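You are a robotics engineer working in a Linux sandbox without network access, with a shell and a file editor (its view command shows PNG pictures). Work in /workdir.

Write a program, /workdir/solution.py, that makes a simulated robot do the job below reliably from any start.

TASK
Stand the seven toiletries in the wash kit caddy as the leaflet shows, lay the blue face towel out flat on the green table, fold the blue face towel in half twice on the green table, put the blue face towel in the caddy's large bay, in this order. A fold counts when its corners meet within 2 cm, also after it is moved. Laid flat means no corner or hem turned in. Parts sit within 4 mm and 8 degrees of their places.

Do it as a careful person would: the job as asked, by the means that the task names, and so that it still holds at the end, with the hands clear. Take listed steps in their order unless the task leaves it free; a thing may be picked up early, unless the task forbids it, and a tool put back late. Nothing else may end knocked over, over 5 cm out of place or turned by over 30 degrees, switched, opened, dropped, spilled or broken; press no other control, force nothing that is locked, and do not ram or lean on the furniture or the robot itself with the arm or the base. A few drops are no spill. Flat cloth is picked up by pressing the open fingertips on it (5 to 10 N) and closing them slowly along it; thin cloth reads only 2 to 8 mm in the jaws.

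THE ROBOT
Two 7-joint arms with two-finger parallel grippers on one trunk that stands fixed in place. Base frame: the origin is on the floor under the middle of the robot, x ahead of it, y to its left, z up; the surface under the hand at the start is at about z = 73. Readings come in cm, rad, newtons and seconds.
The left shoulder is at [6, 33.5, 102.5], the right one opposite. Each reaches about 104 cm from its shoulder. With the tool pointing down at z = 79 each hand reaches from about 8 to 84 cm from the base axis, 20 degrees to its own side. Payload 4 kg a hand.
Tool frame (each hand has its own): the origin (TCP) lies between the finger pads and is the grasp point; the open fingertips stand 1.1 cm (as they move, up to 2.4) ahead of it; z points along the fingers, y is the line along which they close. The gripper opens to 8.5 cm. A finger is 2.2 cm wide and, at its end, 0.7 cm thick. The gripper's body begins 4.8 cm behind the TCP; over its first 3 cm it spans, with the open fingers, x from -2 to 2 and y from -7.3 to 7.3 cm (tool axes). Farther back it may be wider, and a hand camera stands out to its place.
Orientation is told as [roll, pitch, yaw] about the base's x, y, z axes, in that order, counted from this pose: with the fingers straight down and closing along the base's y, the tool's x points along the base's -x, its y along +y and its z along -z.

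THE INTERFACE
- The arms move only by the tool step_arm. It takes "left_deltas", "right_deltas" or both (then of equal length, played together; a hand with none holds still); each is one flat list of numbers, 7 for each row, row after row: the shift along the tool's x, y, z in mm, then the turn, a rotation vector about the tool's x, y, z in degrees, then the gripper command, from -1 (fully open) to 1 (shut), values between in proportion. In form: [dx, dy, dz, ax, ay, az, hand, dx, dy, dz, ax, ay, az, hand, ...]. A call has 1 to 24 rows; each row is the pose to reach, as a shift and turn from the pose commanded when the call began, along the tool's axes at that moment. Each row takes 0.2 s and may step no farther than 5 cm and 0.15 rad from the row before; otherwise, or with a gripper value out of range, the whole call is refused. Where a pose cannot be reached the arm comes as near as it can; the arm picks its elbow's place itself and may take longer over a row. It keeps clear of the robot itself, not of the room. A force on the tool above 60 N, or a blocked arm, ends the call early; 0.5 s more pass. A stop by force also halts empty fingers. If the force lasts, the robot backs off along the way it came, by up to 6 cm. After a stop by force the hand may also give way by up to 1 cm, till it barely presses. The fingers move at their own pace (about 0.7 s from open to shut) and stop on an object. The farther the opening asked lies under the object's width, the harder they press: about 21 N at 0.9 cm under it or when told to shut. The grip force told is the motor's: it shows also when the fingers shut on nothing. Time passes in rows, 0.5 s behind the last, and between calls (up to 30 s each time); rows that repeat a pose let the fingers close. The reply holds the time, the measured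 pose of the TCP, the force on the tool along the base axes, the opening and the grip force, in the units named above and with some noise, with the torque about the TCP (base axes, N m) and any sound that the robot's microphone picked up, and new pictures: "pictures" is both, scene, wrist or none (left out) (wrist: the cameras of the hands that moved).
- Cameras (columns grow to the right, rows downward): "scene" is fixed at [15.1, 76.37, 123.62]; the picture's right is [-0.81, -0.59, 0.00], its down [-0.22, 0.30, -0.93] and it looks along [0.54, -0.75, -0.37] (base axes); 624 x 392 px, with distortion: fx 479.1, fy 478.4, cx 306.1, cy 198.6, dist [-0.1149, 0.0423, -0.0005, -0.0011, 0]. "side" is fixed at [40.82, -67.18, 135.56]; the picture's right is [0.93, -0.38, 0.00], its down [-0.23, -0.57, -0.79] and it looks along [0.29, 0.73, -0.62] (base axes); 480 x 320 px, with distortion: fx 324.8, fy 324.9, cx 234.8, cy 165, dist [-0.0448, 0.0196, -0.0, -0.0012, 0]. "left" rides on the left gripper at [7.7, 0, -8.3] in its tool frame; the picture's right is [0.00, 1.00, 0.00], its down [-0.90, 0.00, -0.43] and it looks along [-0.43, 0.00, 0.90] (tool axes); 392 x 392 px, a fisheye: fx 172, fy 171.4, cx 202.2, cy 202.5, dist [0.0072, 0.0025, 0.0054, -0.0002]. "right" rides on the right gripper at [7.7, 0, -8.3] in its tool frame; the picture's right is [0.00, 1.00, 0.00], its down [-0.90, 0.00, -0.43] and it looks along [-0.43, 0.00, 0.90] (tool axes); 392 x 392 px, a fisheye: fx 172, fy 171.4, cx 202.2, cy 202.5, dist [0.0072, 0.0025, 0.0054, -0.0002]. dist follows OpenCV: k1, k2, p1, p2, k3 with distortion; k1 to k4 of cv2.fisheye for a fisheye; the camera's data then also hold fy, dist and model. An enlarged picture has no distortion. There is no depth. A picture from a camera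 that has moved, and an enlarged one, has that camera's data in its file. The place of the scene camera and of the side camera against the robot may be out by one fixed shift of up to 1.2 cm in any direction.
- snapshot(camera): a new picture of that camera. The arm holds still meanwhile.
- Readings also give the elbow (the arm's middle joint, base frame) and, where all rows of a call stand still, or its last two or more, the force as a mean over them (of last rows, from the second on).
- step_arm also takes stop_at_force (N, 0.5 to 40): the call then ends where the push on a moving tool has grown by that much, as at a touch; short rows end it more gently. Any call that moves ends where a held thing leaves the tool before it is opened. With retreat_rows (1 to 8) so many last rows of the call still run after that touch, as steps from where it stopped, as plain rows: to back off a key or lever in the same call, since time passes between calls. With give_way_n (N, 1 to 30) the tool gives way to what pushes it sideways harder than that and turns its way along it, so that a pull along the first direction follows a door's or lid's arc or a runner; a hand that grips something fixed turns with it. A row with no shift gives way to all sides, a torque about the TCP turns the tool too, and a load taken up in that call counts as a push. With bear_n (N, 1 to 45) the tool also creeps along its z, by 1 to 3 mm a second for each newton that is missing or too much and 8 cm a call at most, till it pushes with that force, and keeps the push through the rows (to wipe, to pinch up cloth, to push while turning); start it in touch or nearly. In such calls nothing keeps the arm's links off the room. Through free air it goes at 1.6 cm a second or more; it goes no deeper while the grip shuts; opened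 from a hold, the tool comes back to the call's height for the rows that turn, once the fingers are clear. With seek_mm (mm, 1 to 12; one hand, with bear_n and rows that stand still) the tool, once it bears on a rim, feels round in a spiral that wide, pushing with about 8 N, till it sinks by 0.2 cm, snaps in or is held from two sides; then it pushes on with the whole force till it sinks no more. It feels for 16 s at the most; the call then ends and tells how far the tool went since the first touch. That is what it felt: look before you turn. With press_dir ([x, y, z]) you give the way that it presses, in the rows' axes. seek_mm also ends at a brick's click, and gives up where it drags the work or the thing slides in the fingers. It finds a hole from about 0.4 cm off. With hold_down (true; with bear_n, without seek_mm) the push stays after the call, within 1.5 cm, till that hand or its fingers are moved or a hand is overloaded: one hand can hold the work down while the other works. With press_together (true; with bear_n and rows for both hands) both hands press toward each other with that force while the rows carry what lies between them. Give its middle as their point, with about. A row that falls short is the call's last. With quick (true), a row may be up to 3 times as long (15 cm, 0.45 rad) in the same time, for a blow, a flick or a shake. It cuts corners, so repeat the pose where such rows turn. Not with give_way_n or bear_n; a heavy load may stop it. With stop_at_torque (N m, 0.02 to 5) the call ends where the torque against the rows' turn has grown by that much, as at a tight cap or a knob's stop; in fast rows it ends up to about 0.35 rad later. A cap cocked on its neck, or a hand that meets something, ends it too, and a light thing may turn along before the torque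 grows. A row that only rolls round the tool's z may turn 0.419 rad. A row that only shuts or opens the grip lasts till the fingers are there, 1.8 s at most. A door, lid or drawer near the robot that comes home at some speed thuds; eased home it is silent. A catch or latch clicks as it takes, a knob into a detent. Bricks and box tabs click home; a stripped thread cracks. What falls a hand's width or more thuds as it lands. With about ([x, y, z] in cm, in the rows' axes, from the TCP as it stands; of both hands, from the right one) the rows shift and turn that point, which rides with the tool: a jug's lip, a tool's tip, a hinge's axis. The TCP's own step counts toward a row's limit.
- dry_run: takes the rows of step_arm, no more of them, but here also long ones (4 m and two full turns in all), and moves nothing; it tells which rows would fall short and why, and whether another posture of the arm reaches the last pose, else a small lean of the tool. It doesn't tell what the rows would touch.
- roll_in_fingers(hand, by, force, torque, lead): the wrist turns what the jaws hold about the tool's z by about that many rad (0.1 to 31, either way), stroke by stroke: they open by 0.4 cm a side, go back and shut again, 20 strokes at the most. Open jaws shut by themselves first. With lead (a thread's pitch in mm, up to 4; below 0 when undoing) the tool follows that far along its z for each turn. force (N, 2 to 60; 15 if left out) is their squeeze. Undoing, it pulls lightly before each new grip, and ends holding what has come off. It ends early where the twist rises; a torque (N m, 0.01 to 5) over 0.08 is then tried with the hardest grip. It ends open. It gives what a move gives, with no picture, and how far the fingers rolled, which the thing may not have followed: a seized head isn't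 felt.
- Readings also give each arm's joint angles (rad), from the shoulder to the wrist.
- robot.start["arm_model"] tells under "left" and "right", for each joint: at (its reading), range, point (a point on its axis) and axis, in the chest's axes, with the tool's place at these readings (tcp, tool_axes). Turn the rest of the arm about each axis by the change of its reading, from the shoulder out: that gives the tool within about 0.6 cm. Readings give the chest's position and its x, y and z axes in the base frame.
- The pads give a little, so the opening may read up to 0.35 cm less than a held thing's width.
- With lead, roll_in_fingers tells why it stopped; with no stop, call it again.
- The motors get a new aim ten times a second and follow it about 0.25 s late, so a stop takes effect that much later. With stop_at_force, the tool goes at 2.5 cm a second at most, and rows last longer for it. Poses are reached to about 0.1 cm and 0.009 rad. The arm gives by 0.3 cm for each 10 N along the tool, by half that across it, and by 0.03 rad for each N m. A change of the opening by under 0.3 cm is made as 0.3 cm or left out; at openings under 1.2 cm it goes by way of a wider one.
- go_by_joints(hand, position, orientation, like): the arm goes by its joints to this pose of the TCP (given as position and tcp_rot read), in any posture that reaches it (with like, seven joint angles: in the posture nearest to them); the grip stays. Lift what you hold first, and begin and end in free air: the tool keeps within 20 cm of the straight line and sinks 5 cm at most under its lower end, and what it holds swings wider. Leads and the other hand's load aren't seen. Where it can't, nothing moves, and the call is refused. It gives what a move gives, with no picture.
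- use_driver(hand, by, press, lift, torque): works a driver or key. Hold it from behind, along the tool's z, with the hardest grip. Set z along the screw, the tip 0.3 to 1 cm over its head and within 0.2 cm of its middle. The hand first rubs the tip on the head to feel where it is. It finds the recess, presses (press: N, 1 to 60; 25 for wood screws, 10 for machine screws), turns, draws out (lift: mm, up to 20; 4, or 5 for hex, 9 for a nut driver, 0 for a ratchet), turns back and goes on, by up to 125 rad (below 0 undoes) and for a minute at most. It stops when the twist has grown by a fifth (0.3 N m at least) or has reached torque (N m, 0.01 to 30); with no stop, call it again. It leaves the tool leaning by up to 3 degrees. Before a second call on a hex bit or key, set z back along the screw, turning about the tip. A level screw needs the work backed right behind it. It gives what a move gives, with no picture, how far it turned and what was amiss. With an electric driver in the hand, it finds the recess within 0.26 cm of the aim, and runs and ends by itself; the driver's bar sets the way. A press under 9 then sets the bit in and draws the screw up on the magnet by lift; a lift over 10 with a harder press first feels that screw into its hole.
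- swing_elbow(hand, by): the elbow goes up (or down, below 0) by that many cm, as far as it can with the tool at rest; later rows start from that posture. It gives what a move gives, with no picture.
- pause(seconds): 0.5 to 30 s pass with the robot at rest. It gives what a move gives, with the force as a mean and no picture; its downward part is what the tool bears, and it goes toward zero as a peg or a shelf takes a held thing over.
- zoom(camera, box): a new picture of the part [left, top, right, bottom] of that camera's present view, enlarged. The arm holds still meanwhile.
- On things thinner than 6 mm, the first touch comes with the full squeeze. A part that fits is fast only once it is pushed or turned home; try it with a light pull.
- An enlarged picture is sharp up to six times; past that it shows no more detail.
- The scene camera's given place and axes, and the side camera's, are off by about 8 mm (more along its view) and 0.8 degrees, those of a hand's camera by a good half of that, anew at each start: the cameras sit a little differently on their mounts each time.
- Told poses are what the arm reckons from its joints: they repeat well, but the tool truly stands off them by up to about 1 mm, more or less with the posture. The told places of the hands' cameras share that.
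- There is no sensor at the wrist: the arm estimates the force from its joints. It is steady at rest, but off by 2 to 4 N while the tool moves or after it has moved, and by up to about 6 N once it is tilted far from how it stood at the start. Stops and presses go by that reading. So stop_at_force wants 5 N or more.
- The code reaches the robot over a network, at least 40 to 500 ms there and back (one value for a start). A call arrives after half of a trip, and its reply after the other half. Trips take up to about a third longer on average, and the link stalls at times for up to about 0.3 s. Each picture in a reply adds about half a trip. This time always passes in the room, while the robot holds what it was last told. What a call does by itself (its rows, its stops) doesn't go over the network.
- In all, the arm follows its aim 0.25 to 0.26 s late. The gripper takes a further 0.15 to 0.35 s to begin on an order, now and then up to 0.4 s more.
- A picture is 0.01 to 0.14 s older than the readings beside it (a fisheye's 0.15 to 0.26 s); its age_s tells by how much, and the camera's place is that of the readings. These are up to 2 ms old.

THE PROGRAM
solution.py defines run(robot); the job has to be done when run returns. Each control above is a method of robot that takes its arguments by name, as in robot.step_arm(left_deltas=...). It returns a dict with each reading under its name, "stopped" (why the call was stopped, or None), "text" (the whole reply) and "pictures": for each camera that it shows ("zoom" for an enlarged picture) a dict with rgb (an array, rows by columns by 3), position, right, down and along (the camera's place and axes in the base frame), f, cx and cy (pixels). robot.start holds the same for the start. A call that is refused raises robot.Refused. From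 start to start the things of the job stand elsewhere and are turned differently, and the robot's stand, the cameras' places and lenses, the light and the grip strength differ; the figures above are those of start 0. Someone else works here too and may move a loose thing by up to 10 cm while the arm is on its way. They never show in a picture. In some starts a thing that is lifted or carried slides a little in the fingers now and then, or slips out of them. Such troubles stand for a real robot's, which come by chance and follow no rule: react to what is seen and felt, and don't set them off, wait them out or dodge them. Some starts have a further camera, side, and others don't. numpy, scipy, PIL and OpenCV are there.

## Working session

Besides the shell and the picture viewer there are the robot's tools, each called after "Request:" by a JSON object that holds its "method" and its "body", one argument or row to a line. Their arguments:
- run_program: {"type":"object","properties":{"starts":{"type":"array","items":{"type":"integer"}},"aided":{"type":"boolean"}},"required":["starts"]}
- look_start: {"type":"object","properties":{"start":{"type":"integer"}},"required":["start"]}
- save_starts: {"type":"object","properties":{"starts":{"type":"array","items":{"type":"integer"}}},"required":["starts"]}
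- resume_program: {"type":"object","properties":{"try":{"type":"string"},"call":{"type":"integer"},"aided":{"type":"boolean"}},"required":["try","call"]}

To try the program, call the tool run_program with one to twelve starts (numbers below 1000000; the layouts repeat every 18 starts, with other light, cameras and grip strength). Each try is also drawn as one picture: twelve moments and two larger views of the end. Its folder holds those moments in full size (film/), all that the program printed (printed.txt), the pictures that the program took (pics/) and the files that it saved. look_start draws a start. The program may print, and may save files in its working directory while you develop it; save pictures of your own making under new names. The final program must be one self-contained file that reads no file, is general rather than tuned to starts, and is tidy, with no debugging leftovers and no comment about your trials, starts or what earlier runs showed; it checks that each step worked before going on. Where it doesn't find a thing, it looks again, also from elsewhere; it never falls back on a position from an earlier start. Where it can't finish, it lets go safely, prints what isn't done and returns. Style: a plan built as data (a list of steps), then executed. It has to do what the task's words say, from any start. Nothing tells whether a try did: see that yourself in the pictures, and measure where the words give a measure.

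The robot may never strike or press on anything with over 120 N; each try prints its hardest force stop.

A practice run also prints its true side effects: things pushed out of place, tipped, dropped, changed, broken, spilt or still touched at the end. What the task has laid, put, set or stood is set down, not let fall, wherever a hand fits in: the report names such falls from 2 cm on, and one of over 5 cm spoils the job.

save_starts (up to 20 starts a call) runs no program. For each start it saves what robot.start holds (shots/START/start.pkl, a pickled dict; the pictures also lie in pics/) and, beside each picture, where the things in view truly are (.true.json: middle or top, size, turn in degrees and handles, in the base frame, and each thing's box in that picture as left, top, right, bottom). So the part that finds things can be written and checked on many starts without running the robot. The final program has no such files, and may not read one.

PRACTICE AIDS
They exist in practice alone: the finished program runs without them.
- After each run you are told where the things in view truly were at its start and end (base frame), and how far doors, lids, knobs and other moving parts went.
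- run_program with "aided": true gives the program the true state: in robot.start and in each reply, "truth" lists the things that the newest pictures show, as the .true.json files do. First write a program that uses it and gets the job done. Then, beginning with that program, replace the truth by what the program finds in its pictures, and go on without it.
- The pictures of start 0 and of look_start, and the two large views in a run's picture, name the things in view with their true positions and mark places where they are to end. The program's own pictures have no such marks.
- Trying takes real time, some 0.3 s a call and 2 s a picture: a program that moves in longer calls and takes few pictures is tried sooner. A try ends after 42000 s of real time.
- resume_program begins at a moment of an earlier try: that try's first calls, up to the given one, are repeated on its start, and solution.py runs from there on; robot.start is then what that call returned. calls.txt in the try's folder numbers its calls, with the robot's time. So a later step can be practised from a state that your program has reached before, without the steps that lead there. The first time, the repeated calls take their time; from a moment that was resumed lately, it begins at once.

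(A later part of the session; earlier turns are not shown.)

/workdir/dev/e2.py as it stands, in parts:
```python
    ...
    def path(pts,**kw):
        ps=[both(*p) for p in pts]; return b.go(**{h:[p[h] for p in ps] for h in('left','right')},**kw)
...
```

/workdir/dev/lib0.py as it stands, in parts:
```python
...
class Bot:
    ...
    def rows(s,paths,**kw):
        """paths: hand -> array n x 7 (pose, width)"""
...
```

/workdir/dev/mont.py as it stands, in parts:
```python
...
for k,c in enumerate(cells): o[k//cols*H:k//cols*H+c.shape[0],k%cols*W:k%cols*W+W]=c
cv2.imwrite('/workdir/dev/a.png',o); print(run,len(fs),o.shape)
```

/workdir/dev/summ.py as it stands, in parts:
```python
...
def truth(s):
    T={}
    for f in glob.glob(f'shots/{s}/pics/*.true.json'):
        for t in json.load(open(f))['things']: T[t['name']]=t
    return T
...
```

Request:
{"method": "run_program", "body": {
  "starts": [1,17,5,14],
  "aided": true
}}

```text
start 1: the program ran to its end; ended at 69 s after 32 calls; force stops 0; side effects: none; picture: runs/004_start1/film.png
truly, at the start (base frame, cm): wash kit caddy middle [58.5, -25.0, 74.2], turned -88.0 degrees; shampoo bottle middle [43.1, -8.9, 77.4], turned 22.0 degrees; cologne bottle middle [40.9, -37.6, 77.4], turned -180.0 degrees; mouthwash bottle middle [32.7, -29.9, 76.9], turned 74.0 degrees; lotion bottle middle [62.6, -39.0, 77.0], turned -101.0 degrees; soap box middle [36.2, -21.7, 76.6], turned 105.0 degrees; toothpaste box middle [39.1, -33.3, 78.2], turned 0.0 degrees; talc box middle [36.3, -10.1, 76.8], turned 173.0 degrees; blue face towel middle [56.9, 11.9, 74.8], its own corners [[56.1, 13.5, 73.3], [47.5, 7.4, 75.3], [64.4, 0.3, 73.3], [64.8, 24.4, 73.5]], 41% lying open; green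 table top [64.7, 27.0, 73.0], turned -90.0 degrees; caddy's large bay top [63.3, -24.8, 73.4], turned -88.0 degrees; price block middle [36.2, 25.0, 75.0], turned -90.0 degrees; red plug middle [44.2, -47.2, 73.5], turned 0.0 degrees; orange plug middle [39.6, -47.2, 73.5], turned 0.0 degrees; green plug middle [35.2, -47.1, 73.6], turned 0.0 degrees; blue plug middle [48.7, -58.6, 73.6], turned 0.0 degrees
truly, at the end (base frame, cm): wash kit caddy middle [58.5, -25.0, 74.2], turned -88.0 degrees; shampoo bottle middle [43.1, -8.9, 77.4], turned 22.0 degrees; cologne bottle middle [40.9, -37.6, 77.4], turned -180.0 degrees; mouthwash bottle middle [32.7, -29.9, 76.9], turned 74.0 degrees; lotion bottle middle [62.6, -39.0, 77.0], turned -101.0 degrees; soap box middle [36.2, -21.7, 76.6], turned 105.0 degrees; toothpaste box middle [39.1, -33.3, 78.2], turned 0.0 degrees; talc box middle [36.3, -10.1, 76.8], turned 173.0 degrees; blue face towel middle [52.2, 22.2, 74.6], its own corners [[49.3, 24.4, 75.1], [55.9, 13.6, 73.4], [45.1, 24.9, 73.6], [64.5, 27.5, 73.6]], 33% lying open; green table top [64.7, 27.0, 73.0], turned -90.0 degrees; caddy's large bay top [63.3, -24.8, 73.4], turned -88.0 degrees; wash kit leaflet middle [84.6, -19.5, 86.3], turned -90.0 degrees; price block middle [36.2, 25.0, 75.0], turned -90.0 degrees; red plug middle [44.2, -47.2, 73.5], turned 0.0 degrees; orange plug middle [39.6, -47.2, 73.5], turned 0.0 degrees; green plug middle [35.2, -47.1, 73.6], turned 0.0 degrees
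 1.36  2.68] 
    r [ 40.76  -2.93 106.45] [ 0.   -0.11  0.  ] F[ 1.3 -0.6  0.1] w0.0 g3.2 q[ 0.02  0.83 -1.59  1.33  0.85  1.75  1.72]
  towel[hang] [[39.4, 28.1, 77.8], [52.9, 12.2, 73.4], [38.5, 22.7, 79.2], [41.1, 23.0, 104.8]] open 0.25 top 104.8 sides [21.32 18.74 25.73 27.53]
[laid] t=33.7 
    l [66.63 22.82 75.89] [-0.11  0.29  0.  ] F[-0.7 -0.1  2.3] w0.25 g21.1 q[-0.09  1.1  -0.57  1.15  0.58  1.06  2.63] 
    r [66.54 -2.85 75.8 ] [-0.11  0.11  0.11] F[ 0.1 -1.5 -0.5] w0.0 g1.8 q[ 0.16  1.42 -1.25  0.78  1.23  1.46  2.25]
  towel[laid] [[46.2, 26.0, 73.5], [56.3, 12.9, 73.4], [45.1, 23.5, 73.4], [66.9, 22.9, 74.3]] open 0.35 top 77.0 sides [16.54 15.42 21.83 20.95]
== flat wall 228
  towel[] [[46.2, 26.0, 73.6], [56.3, 12.9, 73.4], [45.1, 23.5, 73.4], [67.9, 22.7, 73.6]] open 0.36 top 76.9 sides [16.54 15.42 22.81 21.95]
{'left': array([66.14, 23.96, 73.  ,  0.  ,  0.  ,  3.11]), 'right': array([46.94, 24.64, 73.  , -0.  , -0.02, -0.04])} {'left': array([44.36, 24.86, 74.  ,  0.  ,  0.  ,  3.11]), 'right': array([58.06, 11.64, 74.  ,  0.  ,  0.  , -0.04])}
[borne] t=53.3 
    l [66.09 23.92 75.53] [ -0.11   0.23 177.9 ] F[0.  0.  2.6] w4.53 g0.1 q[ 0.24  1.    0.19  1.2  -0.2   0.95  0.02] 
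    r [46.92 24.69 76.3 ] [-0.14 -0.8  -2.01] F[-0.7 -2.5  7. ] w4.53 g0.6 q[ 0.78  1.38 -0.92  0.54  0.92  1.43  1.9 ]
[pinched] t=56.5 
    l [66.21 23.73 75.77] [ -0.29  -0.1  178.02] F[-0.3  0.2  6.3] w0.68 g16.2 q[ 0.24  1.    0.19  1.2  -0.2   0.95  0.02] 
    r [47.03 24.56 76.55] [-0.27 -1.08 -2.18] F[ 0.  -2.3  6.8] w0.72 g18.5 q[ 0.78  1.37 -0.92  0.54  0.92  1.43  1.89]
  towel[pinched] [[46.6, 26.8, 73.9], [55.8, 13.6, 73.4], [45.5, 24.9, 73.2], [67.8, 23.7, 74.2]] open 0.35 top 76.6 sides [16.1  15.29 22.35 21.43]
  stopped: stopped in row 6 (left hand): the arm was blocked (arm near the other arm); the commanded pose is now the measured one
[folded] t=60.0 
    l [59.95 24.35 84.63] [  0.17  -0.01 177.96] F[-0.5  0.8 -0.6] w0.33 g8.6 q[ 0.15  0.75 -0.01  1.42  0.01  0.97 -0.13] 
    r [50.   20.96 84.65] [ 0.25 -0.93 -2.17] F[-0.5 -0.1  0.3] w0.68 g17.2 q[ 0.7   1.25 -0.93  0.56  0.88  1.52  1.96]
  towel[held] [[50.6, 23.1, 79.8], [55.9, 13.6, 73.4], [45.1, 24.9, 73.8], [61.5, 24.4, 82.9]] open 0.27 top 84.4 sides [12.62 15.64 18.76 11.41]
  towel[] [[49.3, 24.4, 75.1], [55.9, 13.6, 73.4], [45.1, 24.9, 73.6], [64.5, 27.5, 73.6]] open 0.33 top 80.5 sides [12.77 15.63 19.57 15.59]
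== fold1 wall 372
fold1 err [15.2  3.1 -1.5] [-10.8  11.3   0.2]

start 17: the program ran to its end; ended at 63 s after 27 calls; force stops 0; side effects: none; picture: runs/004_start17/film.png
truly, at the start (base frame, cm): wash kit caddy middle [63.8, -21.6, 74.2], turned -90.0 degrees; shampoo bottle middle [56.5, -36.6, 77.4], turned 20.0 degrees; cologne bottle middle [67.0, -38.2, 77.4], turned -80.0 degrees; mouthwash bottle middle [49.2, -36.7, 76.9], turned 108.0 degrees; lotion bottle middle [40.0, -28.8, 77.0], turned 52.0 degrees; soap box middle [43.5, -19.6, 76.6], turned -162.0 degrees; toothpaste box middle [38.7, -12.3, 78.2], turned -129.0 degrees; talc box middle [42.3, -36.1, 76.8], turned 139.0 degrees; blue face towel middle [57.6, 12.8, 74.8], its own corners [[56.6, 14.1, 73.3], [48.4, 7.2, 75.2], [66.1, 1.6, 73.3], [64.0, 26.6, 73.4]], 42% lying open; green table top [69.7, 27.0, 73.0], turned -90.0 degrees; caddy's large bay top [68.6, -21.5, 73.4], turned -90.0 degrees; price block middle [41.2, 25.0, 75.0], turned -90.0 degrees; red plug middle [49.2, -47.2, 73.5], turned 0.0 degrees; orange plug middle [44.6, -47.2, 73.5], turned 0.0 degrees; green plug middle [40.2, -47.1, 73.6], turned 0.0 degrees; yellow t-shirt middle [56.9, 48.0, 75.2], its own corners (two of the hem, then the upper outer ends) [[51.9, 45.6, 73.3], [57.3, 48.6, 73.2], [60.1, 41.8, 73.1], [52.5, 59.5, 73.1]], the middle of its top edge [61.4, 51.5, 73.2], 22% lying open
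truly, at the end (base frame, cm): wash kit caddy middle [63.8, -21.6, 74.2], turned -90.0 degrees; shampoo bottle middle [56.5, -36.6, 77.4], turned 20.0 degrees; cologne bottle middle [67.0, -38.2, 77.4], turned -80.0 degrees; mouthwash bottle middle [49.2, -36.7, 76.9], turned 108.0 degrees; lotion bottle middle [40.0, -28.8, 77.0], turned 52.0 degrees; soap box middle [43.5, -19.6, 76.6], turned -162.0 degrees; toothpaste box middle [38.7, -12.3, 78.2], turned -129.0 degrees; talc box middle [42.3, -36.1, 76.8], turned 139.0 degrees; blue face towel middle [51.1, 9.6, 73.8], its own corners [[45.4, 22.8, 73.3], [46.8, -4.5, 73.4], [50.2, -3.3, 74.8], [48.4, 24.0, 75.5]], 43% lying open; green table top [69.7, 27.0, 73.0], turned -90.0 degrees; caddy's large bay top [68.6, -21.5, 73.4], turned -90.0 degrees; price block middle [41.2, 25.0, 75.0], turned -90.0 degrees; wash kit leaflet middle [91.5, -18.1, 86.3], turned -94.0 degrees; red plug middle [49.2, -47.2, 73.5], turned 0.0 degrees; orange plug middle [44.6, -47.2, 73.5], turned 0.0 degrees; green plug middle [40.2, -47.1, 73.6], turned 0.0 degrees
34]
== pinched wall 54
[hang] t=16.4 
    l [ 45.65  22.91 106.35] [-0.23 -0.23  0.29] F[ 2.9 -0.4 -1.2] w0.2 g15.5 q[-0.15  0.28 -0.53  1.51  0.14  1.38  2.75] 
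    r [ 45.63  -3.1  106.39] [ 0.52 -0.12 -0.23] F[ 0.7 -2.6  0.6] w0.23 g17.3 q[ 0.08  0.69 -1.17  1.2   0.62  1.62  2.02]
  towel[hang] [[45.6, 23.9, 76.2], [43.4, -4.1, 76.9], [47.1, -3.1, 103.8], [47.0, 22.9, 104.9]] open 0.13 top 104.9 sides [28.1  27.17 26.02 28.75]
[laid] t=22.2 
    l [71.68 22.87 75.93] [ 0.34 -0.   -0.23] F[0.8 1.7 0.8] w0.2 g15.4 q[ 0.03  1.16 -0.36  0.87  0.37  1.16  2.81] 
    r [71.58 -2.91 75.92] [ 0.98 -2.98  0.2 ] F[-1.6 -0.1  0.7] w0.23 g17.3 q[ 0.25  1.38 -0.9   0.55  0.92  1.37  2.46]
  towel[laid] [[45.8, 24.1, 73.5], [46.3, -4.7, 73.4], [73.3, -3.0, 73.4], [73.1, 22.9, 74.2]] open 1.0 top 74.2 sides [28.8  27.05 25.91 27.34]
== flat wall 176
  towel[] [[45.8, 24.1, 73.5], [46.3, -4.8, 73.4], [74.5, -3.7, 73.3], [74.0, 23.9, 74.3]] open 1.0 top 74.3 sides [28.9  28.22 27.62 28.21]
{'left': array([72.42, 22.67, 73.  ,  0.  ,  0.  ,  0.02]), 'right': array([72.88, -2.53, 73.  ,  0.  , -0.1 ,  0.02])} {'left': array([47.42, 22.93, 74.  ,  0.  ,  0.  ,  0.02]), 'right': array([47.88, -3.57, 74.  ,  0.  ,  0.  ,  0.02])}
[borne] t=36.3 
    l [72.54 22.62 75.51] [-0.17 -0.29  0.63] F[-1.5  1.5  3.2] w4.35 g0.1 q[ 0.04  1.19 -0.35  0.83  0.35  1.17  2.82] 
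    r [72.64 -2.65 75.54] [ 0.23 -6.01  1.09] F[-1.1 -0.5  1.9] w4.52 g0.5 q[ 0.26  1.38 -0.91  0.57  0.97  1.32  2.44]
[pinched] t=45.6 
    l [72.56 22.12 75.68] [-0.51 -0.41  0.57] F[ 1.8 -2.6  7.2] w0.81 g2.8 q[ 0.04  1.19 -0.35  0.82  0.35  1.17  2.82] 
    r [72.7  -2.18 75.7 ] [ 0.75 -6.    1.12] F[-1.5  3.3  7. ] w0.72 g5.6 q[ 0.27  1.38 -0.92  0.55  0.96  1.33  2.45]
  towel[pinched] [[45.9, 23.8, 73.5], [47.2, -5.0, 73.4], [74.1, -2.4, 73.3], [73.1, 22.0, 75.8]] open 0.98 top 75.8 sides [28.83 27.03 24.55 27.36]
[folded] t=51.0 
    l [47.44 22.83 76.36] [-0.22 -0.23  1.09] F[ 2.9 -6.2  6.3] w0.32 g18.7 q[ 0.01  0.73 -0.32  1.92  0.41  0.55  2.51] 
    r [47.92 -3.59 76.4 ] [ 0.12 -0.4   1.09] F[-0.6  5.6  7.7] w0.81 g7.1 q[ 0.11  1.05 -0.92  1.6   0.97  1.    1.81]
  towel[held] [[45.3, 23.5, 73.2], [46.9, -4.6, 73.2], [49.4, -3.5, 74.1], [47.8, 22.8, 76.6]] open 0.42 top 76.6 sides [28.15  2.88 26.47  4.28]
  towel[] [[45.4, 22.8, 73.3], [46.8, -4.5, 73.4], [50.2, -3.3, 74.8], [48.4, 24.0, 75.5]] open 0.43 top 75.5 sides [27.34  3.87 27.37  3.91]
== fold1 wall 409
fold1 err [3.  1.2 2.2] [3.4 1.2 1.4]

start 5: the program ran to its end; ended at 63 s after 29 calls; force stops 0; side effects: none; picture: runs/004_start5/film.png
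truly, at the start (base frame, cm): wash kit caddy middle [58.3, -27.0, 74.2], turned -90.0 degrees; shampoo bottle middle [36.6, -33.6, 77.4], turned -1.0 degrees; cologne bottle middle [44.3, -41.9, 77.4], turned 39.0 degrees; mouthwash bottle middle [67.0, -42.8, 76.9], turned 49.0 degrees; lotion bottle middle [37.2, -41.5, 77.0], turned -69.0 degrees; soap box middle [35.0, -5.3, 76.6], turned 148.0 degrees; toothpaste box middle [36.0, -16.1, 78.2], turned -170.0 degrees; talc box middle [50.7, -42.9, 76.8], turned 161.0 degrees; blue face towel middle [52.0, 4.5, 74.8], its own corners [[51.5, 6.2, 73.3], [43.2, 0.3, 75.7], [60.4, -6.6, 73.3], [57.8, 18.4, 73.5]], 43% lying open; green table top [64.7, 22.0, 73.0], turned -90.0 degrees; caddy's large bay top [63.1, -27.0, 73.4], turned -90.0 degrees; price block middle [36.2, 20.0, 75.0], turned -90.0 degrees; red plug middle [44.2, -52.2, 73.5], turned 0.0 degrees; orange plug middle [39.6, -52.2, 73.5], turned 0.0 degrees; wash kit leaflet middle [84.8, -23.7, 86.3], turned -89.0 degrees; green plug middle [35.2, -52.1, 73.6], turned 0.0 degrees
truly, at the end (base frame, cm): wash kit caddy middle [58.3, -27.0, 74.2], turned -90.0 degrees; shampoo bottle middle [36.6, -33.6, 77.4], turned -1.0 degrees; cologne bottle middle [44.3, -41.9, 77.4], turned 39.0 degrees; mouthwash bottle middle [67.0, -42.8, 76.9], turned 49.0 degrees; lotion bottle middle [37.2, -41.5, 77.0], turned -69.0 degrees; soap box middle [34.4, -4.9, 76.6], turned 147.0 degrees; toothpaste box middle [36.0, -16.1, 78.2], turned -170.0 degrees; talc box middle [50.7, -42.9, 76.8], turned 161.0 degrees; blue face towel middle [62.0, 5.1, 73.7], its own corners [[68.8, 18.7, 74.6], [69.9, -8.6, 74.3], [68.1, -9.1, 73.3], [66.6, 19.7, 73.8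]], 51% lying open; green table top [64.7, 22.0, 73.0], turned -90.0 degrees; caddy's large bay top [63.1, -27.0, 73.4], turned -90.0 degrees; wash kit leaflet middle [84.8, -23.7, 86.3], turned -89.0 degrees; price block middle [36.2, 20.0, 75.0], turned -90.0 degrees; red plug middle [44.2, -52.2, 73.5], turned 0.0 degrees; orange plug middle [39.6, -52.2, 73.5], turned 0.0 degrees; green plug middle [35.2, -52.1, 73.6], turned 0.0 degrees
3
[hang] t=17.8 
    l [ 40.65  17.92 106.48] [-0.29  0.11  0.29] F[3.4 2.1 2.1] w0.38 g19.9 q[-0.07  0.21 -0.58  1.6   0.11  1.36  2.61] 
    r [ 40.69  -8.04 106.38] [ 0.17 -0.11  0.17] F[ 1.5  3.2 -1. ] w0.28 g19.5 q[-0.09  0.51 -1.16  1.44  0.46  1.49  2.09]
  towel[hang] [[36.5, 20.5, 80.1], [37.2, -7.7, 78.0], [42.2, -8.1, 103.9], [41.8, 17.8, 104.6]] open 0.22 top 104.6 sides [28.29 26.38 25.91 25.21]
[laid] t=23.1 
    l [66.84 17.85 75.99] [-0.12 -0.29 -0.17] F[1.6 2.2 4.5] w0.35 g19.6 q[ 0.07  1.07 -0.39  1.1   0.4   1.03  2.67] 
    r [66.59 -7.88 75.93] [ 0.12  0.23 -0.11] F[-1.3  1.   1. ] w0.28 g19.4 q[ 0.11  1.25 -0.83  0.91  0.83  1.26  2.37]
  towel[laid] [[40.6, 19.5, 73.5], [41.3, -9.3, 73.4], [68.1, -8.0, 73.5], [68.1, 17.8, 74.2]] open 0.99 top 74.2 sides [28.81 26.83 25.81 27.56]
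== flat wall 232
  towel[] [[40.7, 19.5, 73.6], [41.3, -9.3, 73.4], [69.5, -8.9, 73.3], [68.8, 18.9, 74.0]] open 1.0 top 74.1 sides [28.81 28.2  27.82 28.11]
{'left': array([41.94, 17.73, 73.  ,  0.  ,  0.  ,  4.74]), 'right': array([42.45, -7.47, 73.  ,  0.  ,  0.  , -4.69])} {'left': array([67.65, 17.07, 74.  ,  0.  ,  0.  ,  4.74]), 'right': array([68.26, -7.13, 74.  ,  0.  ,  0.  , -4.69])}
[borne] t=40.0 
    l [41.95 17.77 75.7 ] [ -0.     0.11 271.02] F[0.9 3.7 3.3] w4.3 g0.1 q[ 0.89  0.78  0.72  2.07 -0.89  0.64 -1.14] 
    r [42.57 -7.34 75.42] [   0.18   -0.28 -268.73] F[0.9 0.  4.4] w4.58 g0.7 q[ 1.36  1.24  1.39  1.89 -1.32  1.3  -1.08]
[pinched] t=48.2 
    l [42.19 17.78 75.72] [ -0.16  -0.52 271.08] F[3.6 2.9 7. ] w0.73 g3.9 q[ 0.89  0.78  0.72  2.07 -0.9   0.63 -1.13] 
    r [42.67 -7.33 75.68] [   0.3    -0.74 -268.62] F[ 2.2 -1.9  6.7] w1.08 g17.5 q[ 1.36  1.24  1.39  1.9  -1.31  1.29 -1.07]
  towel[pinched] [[42.0, 19.0, 73.6], [42.3, -8.5, 74.9], [68.4, -9.0, 73.3], [67.4, 19.5, 74.0]] open 0.97 top 74.9 sides [27.53 26.15 28.53 25.41]
[folded] t=52.8 
    l [67.47 17.14 76.07] [ -0.14   0.8  271.59] F[0.6 1.5 5.6] w0.66 g2.7 q[ 0.56  1.16  0.78  1.06 -0.76  1.21 -1.44] 
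    r [68.11 -7.08 75.99] [   0.1     0.69 -268.5 ] F[-0.2  0.5  6.3] w1.08 g17.5 q[ 0.74  1.38  1.3   0.83 -1.25  1.51 -1.49]
  towel[held] [[67.3, 18.4, 74.0], [67.7, -8.2, 75.2], [69.1, -8.9, 73.3], [68.0, 19.7, 73.5]] open 0.47 top 76.6 sides [26.63  2.46 28.62  1.56]
  towel[] [[68.8, 18.7, 74.6], [69.9, -8.6, 74.3], [68.1, -9.1, 73.3], [66.6, 19.7, 73.8]] open 0.51 top 75.1 sides [27.32  2.12 28.84  2.55]
== fold1 wall 430
fold1 err [-2.2  1.  -0.8] [-1.8 -0.5 -1. ]

start 14: the program ran to its end; ended at 69 s after 30 calls; force stops 0; side effects: none; picture: runs/004_start14/film.png
truly, at the start (base frame, cm): wash kit caddy middle [62.3, -31.4, 74.2], turned -84.0 degrees; shampoo bottle middle [63.0, -46.4, 77.4], turned -129.0 degrees; cologne bottle middle [37.8, -42.1, 77.4], turned -38.0 degrees; mouthwash bottle middle [54.7, -46.5, 76.9], turned -90.0 degrees; lotion bottle middle [47.2, -48.5, 77.0], turned -78.0 degrees; soap box middle [43.2, -40.9, 76.6], turned -88.0 degrees; toothpaste box middle [42.2, -26.6, 78.2], turned -71.0 degrees; talc box middle [43.3, -14.2, 76.8], turned -74.0 degrees; blue face towel middle [61.1, 1.4, 74.8], its own corners [[60.8, 4.1, 73.3], [50.3, -5.6, 75.0], [62.6, -10.8, 73.3], [71.9, 11.3, 73.3]], 42% lying open; green table top [69.7, 17.0, 73.0], turned -90.0 degrees; caddy's large bay top [67.1, -30.9, 73.4], turned -84.0 degrees; price block middle [41.2, 15.0, 75.0], turned -90.0 degrees; red plug middle [49.2, -57.2, 73.5], turned 0.0 degrees; orange plug middle [44.6, -57.2, 73.5], turned 0.0 degrees; green plug middle [40.2, -57.1, 73.6], turned 0.0 degrees; blue plug middle [53.7, -68.6, 73.6], turned 0.0 degrees
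truly, at the end (base frame, cm): wash kit caddy middle [62.3, -31.4, 74.2], turned -84.0 degrees; shampoo bottle middle [63.0, -46.4, 77.4], turned -129.0 degrees; cologne bottle middle [37.8, -42.1, 77.4], turned -38.0 degrees; mouthwash bottle middle [54.7, -46.5, 76.9], turned -90.0 degrees; lotion bottle middle [47.2, -48.5, 77.0], turned -78.0 degrees; soap box middle [43.2, -40.9, 76.6], turned -88.0 degrees; toothpaste box middle [42.2, -26.6, 78.2], turned -71.0 degrees; talc box middle [43.3, -14.2, 76.8], turned -74.0 degrees; blue face towel middle [70.6, 0.4, 73.8], its own corners [[71.3, 13.8, 75.3], [71.7, -13.6, 74.5], [75.0, -13.9, 73.3], [75.7, 14.2, 73.3]], 42% lying open; green table top [69.7, 17.0, 73.0], turned -90.0 degrees; caddy's large bay top [67.1, -30.9, 73.4], turned -84.0 degrees; price block middle [41.2, 15.0, 75.0], turned -90.0 degrees; wash kit leaflet middle [91.0, -29.1, 86.3], turned -91.0 degrees; red plug middle [49.2, -57.2, 73.5], turned 0.0 degrees; orange plug middle [44.6, -57.2, 73.5], turned 0.0 degrees; green plug middle [40.2, -57.1, 73.6], turned 0.0 degrees
 62
[hang] t=23.8 
    l [ 45.69  13.07 106.39] [-0.35 -0.28 -0.4 ] F[-0.2 -0.7  1.5] w0.36 g41.4 q[ 0.17  0.35 -0.43  1.41  0.15  1.41  2.55] 
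    r [ 45.72 -12.85 106.4 ] [-0.4  -0.06 -0.29] F[0.5 0.7 0.5] w0.28 g41.2 q[-0.25  0.82 -1.62  1.37  0.84  1.74  1.93]
  towel[hang] [[46.4, 15.2, 79.3], [44.4, -12.9, 78.0], [47.1, -12.9, 103.9], [47.4, 13.0, 104.7]] open 0.16 top 104.7 sides [28.2  26.04 25.91 25.51]
[laid] t=29.6 
    l [71.58 13.04 75.89] [0.11 0.29 0.23] F[-0.2 -2.   3. ] w0.36 g41.8 q[ 0.21  1.22 -0.3   0.71  0.3   1.24  2.72] 
    r [ 71.66 -12.54  76.  ] [ 0.17  0.11 -0.  ] F[-1.2 -0.9  3.4] w0.28 g41.6 q[ 0.03  1.43 -1.26  0.69  1.24  1.49  2.46]
  towel[laid] [[46.6, 15.2, 73.6], [46.6, -13.6, 73.4], [73.1, -12.7, 73.5], [73.3, 13.1, 74.2]] open 0.99 top 74.2 sides [28.8  26.52 25.81 26.79]
== flat wall 204
  towel[] [[46.8, 15.2, 73.7], [46.6, -13.6, 73.4], [74.8, -13.8, 73.3], [74.8, 14.0, 73.9]] open 1.0 top 74.1 sides [28.8  28.2  27.81 28.03]
{'left': array([48.4, 14. , 73. ,  0. ,  0. ,  0. ]), 'right': array([ 48.2, -12.4,  73. ,   0. ,   0. ,   0. ])} {'left': array([73.2, 12.8, 74. ,  0. ,  0. ,  0. ]), 'right': array([ 73.2, -12.6,  74. ,   0. ,   0. ,   0. ])}
[borne] t=42.5 
    l [48.48 13.97 75.6 ] [ 0.23 -0.29  0.12] F[-0.2 -1.7  3.2] w4.56 g0.1 q[ 0.25  0.79 -0.27  1.78  0.35  0.61  2.42] 
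    r [ 48.21 -12.41  75.62] [-0.12  0.11  0.23] F[-0.3 -0.3  3. ] w4.36 g0.3 q[-0.2   1.25 -1.27  1.75  1.28  1.23  1.7 ]
[pinched] t=51.4 
    l [48.54 13.3  75.73] [-0.64 -0.68 -0.58] F[ 1.2 -8.4  6.9] w0.36 g41.3 q[ 0.24  0.79 -0.28  1.78  0.35  0.6   2.42] 
    r [ 48.17 -11.78  75.68] [ 1.03 -0.17  0.29] F[0.5 9.2 6.8] w0.72 g8.2 q[-0.2   1.24 -1.27  1.75  1.29  1.21  1.7 ]
  towel[pinched] [[46.9, 13.4, 74.1], [46.6, -11.9, 73.3], [74.5, -14.1, 73.3], [74.5, 14.3, 73.9]] open 0.96 top 74.5 sides [25.31 27.99 28.41 27.62]
[folded] t=57.0 
    l [73.02 12.76 76.25] [-0.23  0.23 -0.06] F[  0.8 -10.7   9.1] w0.36 g42.1 q[ 0.21  1.27 -0.33  0.6   0.32  1.31  2.75] 
    r [ 72.97 -12.41  76.29] [-0.    0.46  0.4 ] F[-0.6 11.5  6.4] w0.76 g8.4 q[ 0.08  1.44 -1.24  0.56  1.21  1.51  2.54]
  towel[held] [[71.4, 12.8, 74.8], [71.4, -12.6, 74.0], [74.8, -14.1, 73.2], [75.6, 14.2, 73.2]] open 0.41 top 75.2 sides [25.41  3.8  28.31  4.71]
  towel[] [[71.3, 13.8, 75.3], [71.7, -13.6, 74.5], [75.0, -13.9, 73.3], [75.7, 14.2, 73.3]] open 0.42 top 75.7 sides [27.41  3.52 28.11  4.85]
== fold1 wall 429
fold1 err [ 4.4  0.4 -2. ] [ 3.3 -0.3 -1.2]
```

```bash
cd /workdir; ls runs
```

```text
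002_start1
003_start1
004_start1
004_start14
004_start17
004_start5
```

```bash
cd /workdir
cat > dev/mm.py <<'E'
import cv2,numpy as np,glob,sys,os
# usage: mm.py runprefix pattern idxlist width [starts]: one row per run
runs=sorted(glob.glob(f'/workdir/runs/{sys.argv[1]}*'))
if len(sys.argv)>5: runs=[r for r in runs if r.split('start')[-1].split('_')[0] in sys.argv[5].split(',')]
W=int(sys.argv[4]); rows=[]
for run in runs:
    fs=sorted(glob.glob(run+'/'+sys.argv[2])); row=[]
    for k in map(int,sys.argv[3].split(',')):
        try: f=fs[k]; i=cv2.imread(f)
        except IndexError: f='none.png'; i=np.zeros((W,W,3),np.uint8)
        h,w=i.shape[:2]
        if w>h and os.environ.get('SQ','1')=='1': i=i[:,(w-h)//2:(w+h)//2]
        i=cv2.resize(i,(W,int(W*i.shape[0]/i.shape[1])),interpolation=cv2.INTER_AREA)
        cv2.putText(i,run.split('_',1)[1]+' '+os.path.basename(f)[:-4],(3,13),0,.42,(0,255,255),1); row.append(i)
    H=max(i.shape[0] for i in row); rows.append(np.hstack([np.pad(i,((0,H-i.shape[0]),(0,0),(0,0))) for i in row]))
per=int(os.environ.get('PER','1'))
while len(rows)%per: rows.append(np.zeros_like(rows[0]))
H=max(r.shape[0] for r in rows); rows=[np.pad(r,((0,H-r.shape[0]),(0,0),(0,0))) for r in rows]
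o=np.vstack([np.hstack(rows[i:i+per]) for i in range(0,len(rows),per)]); cv2.imwrite('/workdir/dev/a.png',o); print(o.shape)
E
python3 dev/mm.py 004 'pics/*zoom*.png' 0,1,4,5,6,7,9 270; for s in 1 17; do grep -A3 -E 'borne|pinched\]' runs/004_start$s/printed.txt | head -7 | cut -c1-130; done; cat runs/004_start17/calls.txt | tr '\n' ';'
```

```text
(1080, 1890, 3)
[borne] t=12.8 
    l [63.18 23.19 75.62] [ 0.12  0.17 -1.2 ] F[ 1.1 -0.3  3.1] w4.47 g0.1 q[-0.11  1.03 -0.56  1.31  0.59  0.96  2.6 ] 
    r [63.14  1.37 75.56] [-0.13 -0.51 -1.2 ] F[ 0.  -2.   3.5] w4.53 g1.1 q[ 0.21  1.42 -1.29  0.86  1.28  1.46  2.09]
[pinched] t=21.5 
    l [63.31 23.03 75.69] [-0.23 -0.28 -0.97] F[-0.8 -2.3  7. ] w0.65 g4.1 q[-0.11  1.03 -0.56  1.32  0.59  0.95  2.59] 
    r [63.2   1.45 75.74] [ 0.28 -0.18 -1.26] F[0.9 0.9 6.8] w0.0 g3.9 q[ 0.21  1.42 -1.28  0.85  1.27  1.46  2.1 ]
== pinched wall 109
[borne] t=5.1 
    l [62.5  25.32 75.58] [0.   0.   4.76] F[ 0.7 -0.2  2.5] w4.52 g0.2 q[-0.04  0.96 -0.32  1.37  0.34  0.87  2.68] 
    r [64.42  2.78 75.54] [ 0.14 -0.28  4.81] F[-0.2 -2.7  3.4] w4.52 g0.1 q[ 0.3   1.34 -0.95  0.73  0.94  1.35  2.33]
[pinched] t=10.0 
    l [62.59 25.22 75.74] [-0.23 -0.02  4.7 ] F[-1.1  0.4  6.6] w0.23 g16.4 q[-0.04  0.96 -0.32  1.36  0.34  0.87  2.68] 
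    r [64.48  2.89 75.73] [ 0.08 -0.22  4.93] F[-0.7  0.5  6.3] w0.29 g17.4 q[ 0.31  1.34 -0.94  0.72  0.94  1.36  2.34]
== pinched wall 54
1 3.7 s step_arm;2 5.1 s step_arm;3 10.0 s step_arm;4 10.5 s zoom;5 11.2 s zoom;6 13.3 s step_arm;7 16.4 s step_arm;8 16.9 s zoom;9 22.2 s step_arm;10 22.6 s zoom;11 25.6 s step_arm;12 27.5 s step_arm;13 30.7 s step_arm;14 31.1 s zoom;15 34.9 s step_arm;16 36.3 s step_arm;17 45.6 s step_arm;18 46.0 s zoom;19 46.6 s zoom;20 51.0 s step_arm;21 51.5 s zoom;22 52.1 s zoom;23 56.4 s step_arm;24 58.2 s step_arm;25 61.2 s step_arm;26 61.7 s zoom;27 62.3 s zoom;
```

View /workdir/dev/a.png

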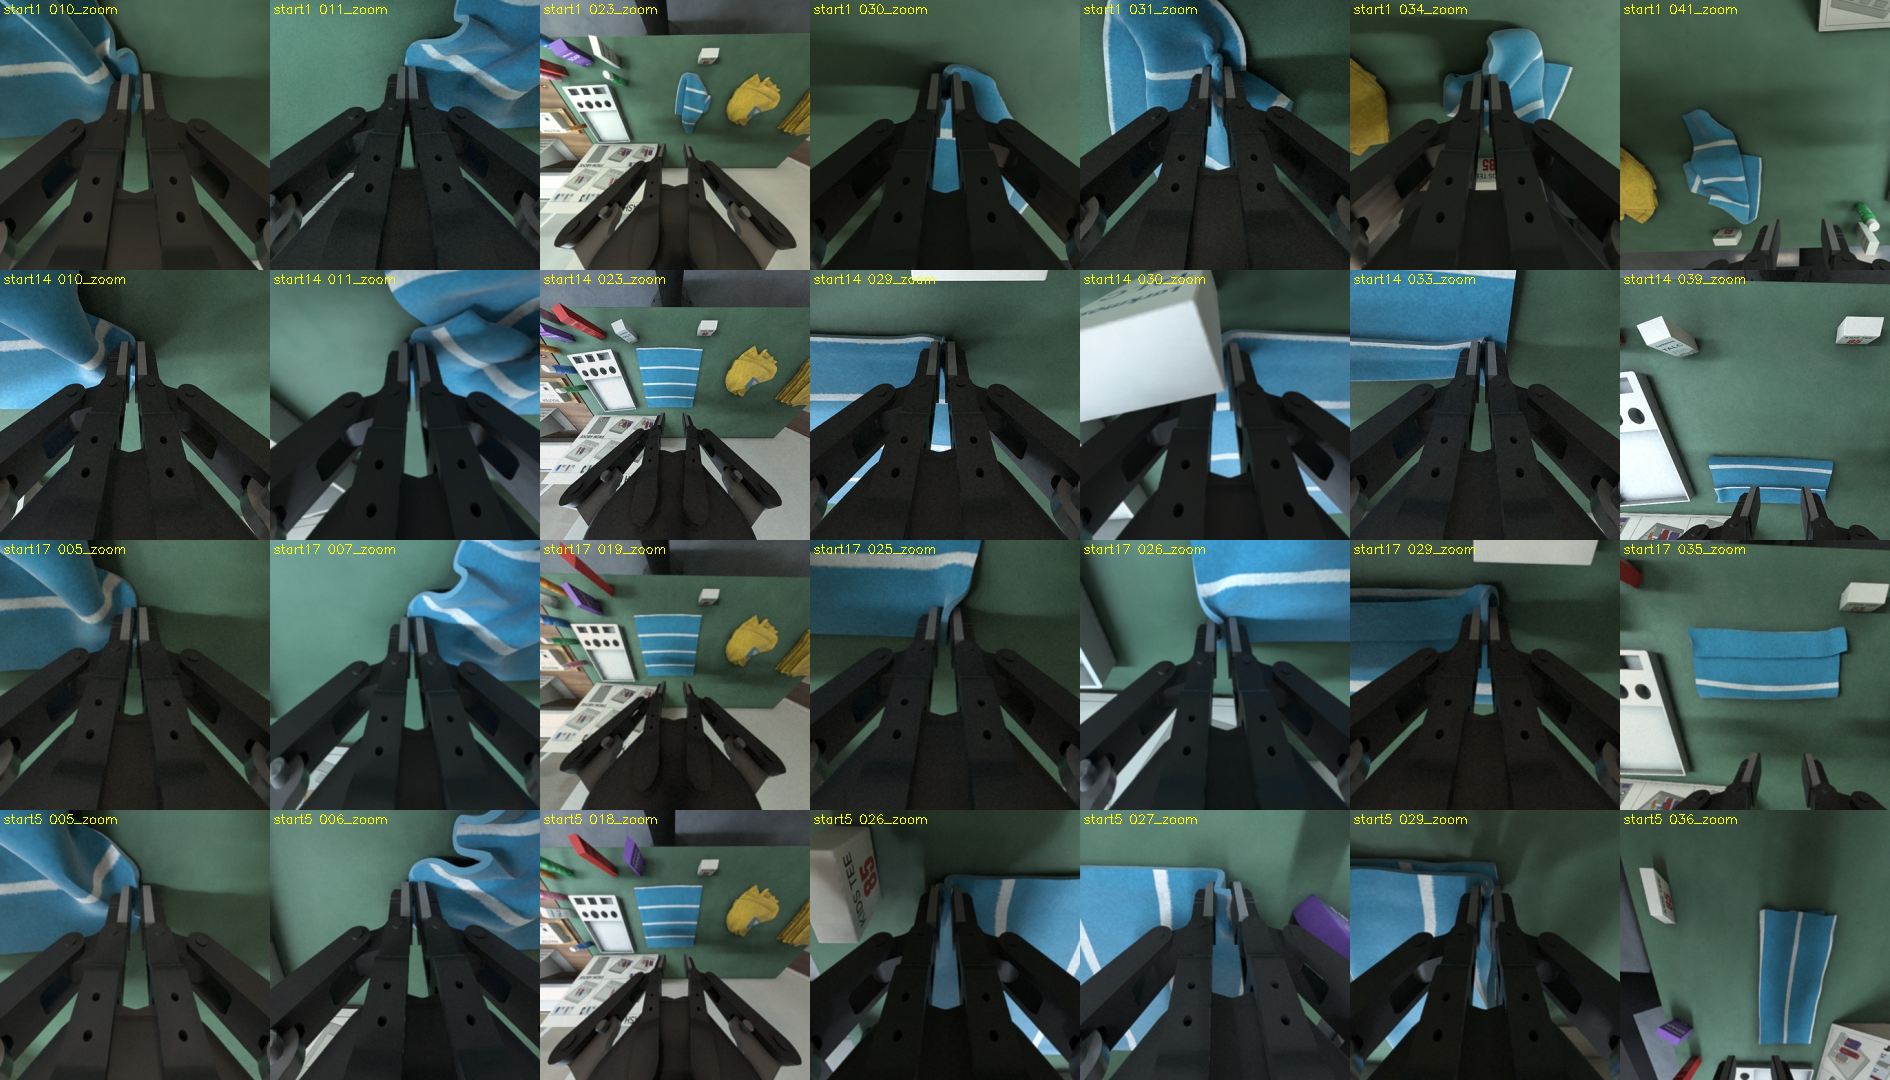

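Request:
{"method": "save_starts", "body": {
  "starts": [32,50,68,35,53,71,19,37,55]
}}

```text
shots/32: start.pkl, pics/000_scene.true.json, pics/000_right.true.json, pics/000_left.true.json, pics/000_side.true.json
shots/50: start.pkl, pics/000_scene.true.json, pics/000_right.true.json, pics/000_left.true.json, pics/000_side.true.json
shots/68: start.pkl, pics/000_scene.true.json, pics/000_right.true.json, pics/000_left.true.json, pics/000_side.true.json
shots/35: start.pkl, pics/000_scene.true.json, pics/000_right.true.json, pics/000_left.true.json, pics/000_side.true.json
shots/53: start.pkl, pics/000_scene.true.json, pics/000_right.true.json, pics/000_left.true.json, pics/000_side.true.json
shots/71: start.pkl, pics/000_scene.true.json, pics/000_right.true.json, pics/000_left.true.json, pics/000_side.true.json
shots/19: start.pkl, pics/000_scene.true.json, pics/000_right.true.json, pics/000_left.true.json, pics/000_side.true.json
shots/37: start.pkl, pics/000_scene.true.json, pics/000_right.true.json, pics/000_left.true.json, pics/000_side.true.json
shots/55: start.pkl, pics/000_scene.true.json, pics/000_right.true.json, pics/000_left.true.json, pics/000_side.true.json
```

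```bash
cd /workdir; python3 - <<'E'
import pickle,numpy as np
from dev.summ import truth
for s in [14,32,50,68,17,35,53,71,1,19,37,55]:
    st=pickle.load(open(f'shots/{s}/start.pkl','rb')); T=truth(s)
    print(s,list(st['pictures']),st['pictures']['scene']['position'],st['pictures']['left']['f'],st['right_position'],T['wash kit caddy']['centre'],T['blue face towel']['own_corners'][2:])
E
```

```text
14 ['scene', 'right', 'left', 'side'] [ 17.05 -93.63 104.2 ] 172.0 [53.15, -48.72, 102.64] [62.3, -31.4, 74.2] [[62.6, -10.8, 73.3], [71.9, 11.3, 73.3]]
32 ['scene', 'right', 'left', 'side'] [  3.41  69.59 105.21] 172.0 [47.89, -45.55, 100.83] [62.3, -31.4, 74.2] [[62.6, -10.8, 73.3], [71.9, 11.3, 73.3]]
50 ['scene', 'right', 'left', 'side'] [  15.9  -127.09  122.48] 172.0 [42.98, -41.86, 105.86] [62.3, -31.4, 74.2] [[62.6, -10.8, 73.3], [71.9, 11.3, 73.3]]
68 ['scene', 'right', 'left', 'side'] [ 32.59  76.37 123.45] 172.0 [47.91, -43.49, 99.7] [62.3, -31.4, 74.2] [[62.6, -10.8, 73.3], [71.9, 11.3, 73.3]]
17 ['scene', 'right', 'left', 'side'] [ 32.19  87.02 117.75] 172.0 [47.77, -25.96, 103.67] [63.8, -21.6, 74.2] [[66.1, 1.6, 73.3], [64.0, 26.6, 73.4]]
35 ['scene', 'right', 'left', 'side'] [ 28.42 -85.88 106.08] 172.0 [49.38, -22.79, 97.67] [63.8, -21.6, 74.2] [[66.1, 1.6, 73.3], [64.0, 26.6, 73.4]]
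53 ['scene', 'right', 'left', 'side'] [ -4.72  73.52 107.21] 172.0 [45.92, -29.01, 102.35] [63.8, -21.6, 74.2] [[66.1, 1.6, 73.3], [64.0, 26.6, 73.4]]
71 ['scene', 'right', 'left', 'side'] [ 36.17 -82.18 124.3 ] 172.0 [45.49, -29.73, 107.04] [63.8, -21.6, 74.2] [[66.1, 1.6, 73.3], [64.0, 26.6, 73.4]]
1 ['scene', 'right', 'left', 'side'] [ -0.74 -67.42 103.59] 172.0 [51.14, -37.06, 106.91] [58.5, -25.0, 74.2] [[64.4, 0.3, 73.3], [64.8, 24.4, 73.5]]
19 ['scene', 'right', 'left', 'side'] [ -4.09 -96.87 138.07] 172.0 [48.83, -36.74, 99.14] [58.5, -25.0, 74.2] [[64.4, 0.3, 73.3], [64.8, 24.4, 73.5]]
37 ['scene', 'right', 'left', 'side'] [ 13.46 -75.81 106.23] 172.0 [52.29, -34.61, 101.11] [58.5, -25.0, 74.2] [[64.4, 0.3, 73.3], [64.8, 24.4, 73.5]]
55 ['scene', 'right', 'left', 'side'] [  5.49 -72.24 104.43] 172.0 [54.14, -41.86, 101.62] [58.5, -25.0, 74.2] [[64.4, 0.3, 73.3], [64.8, 24.4, 73.5]]
```

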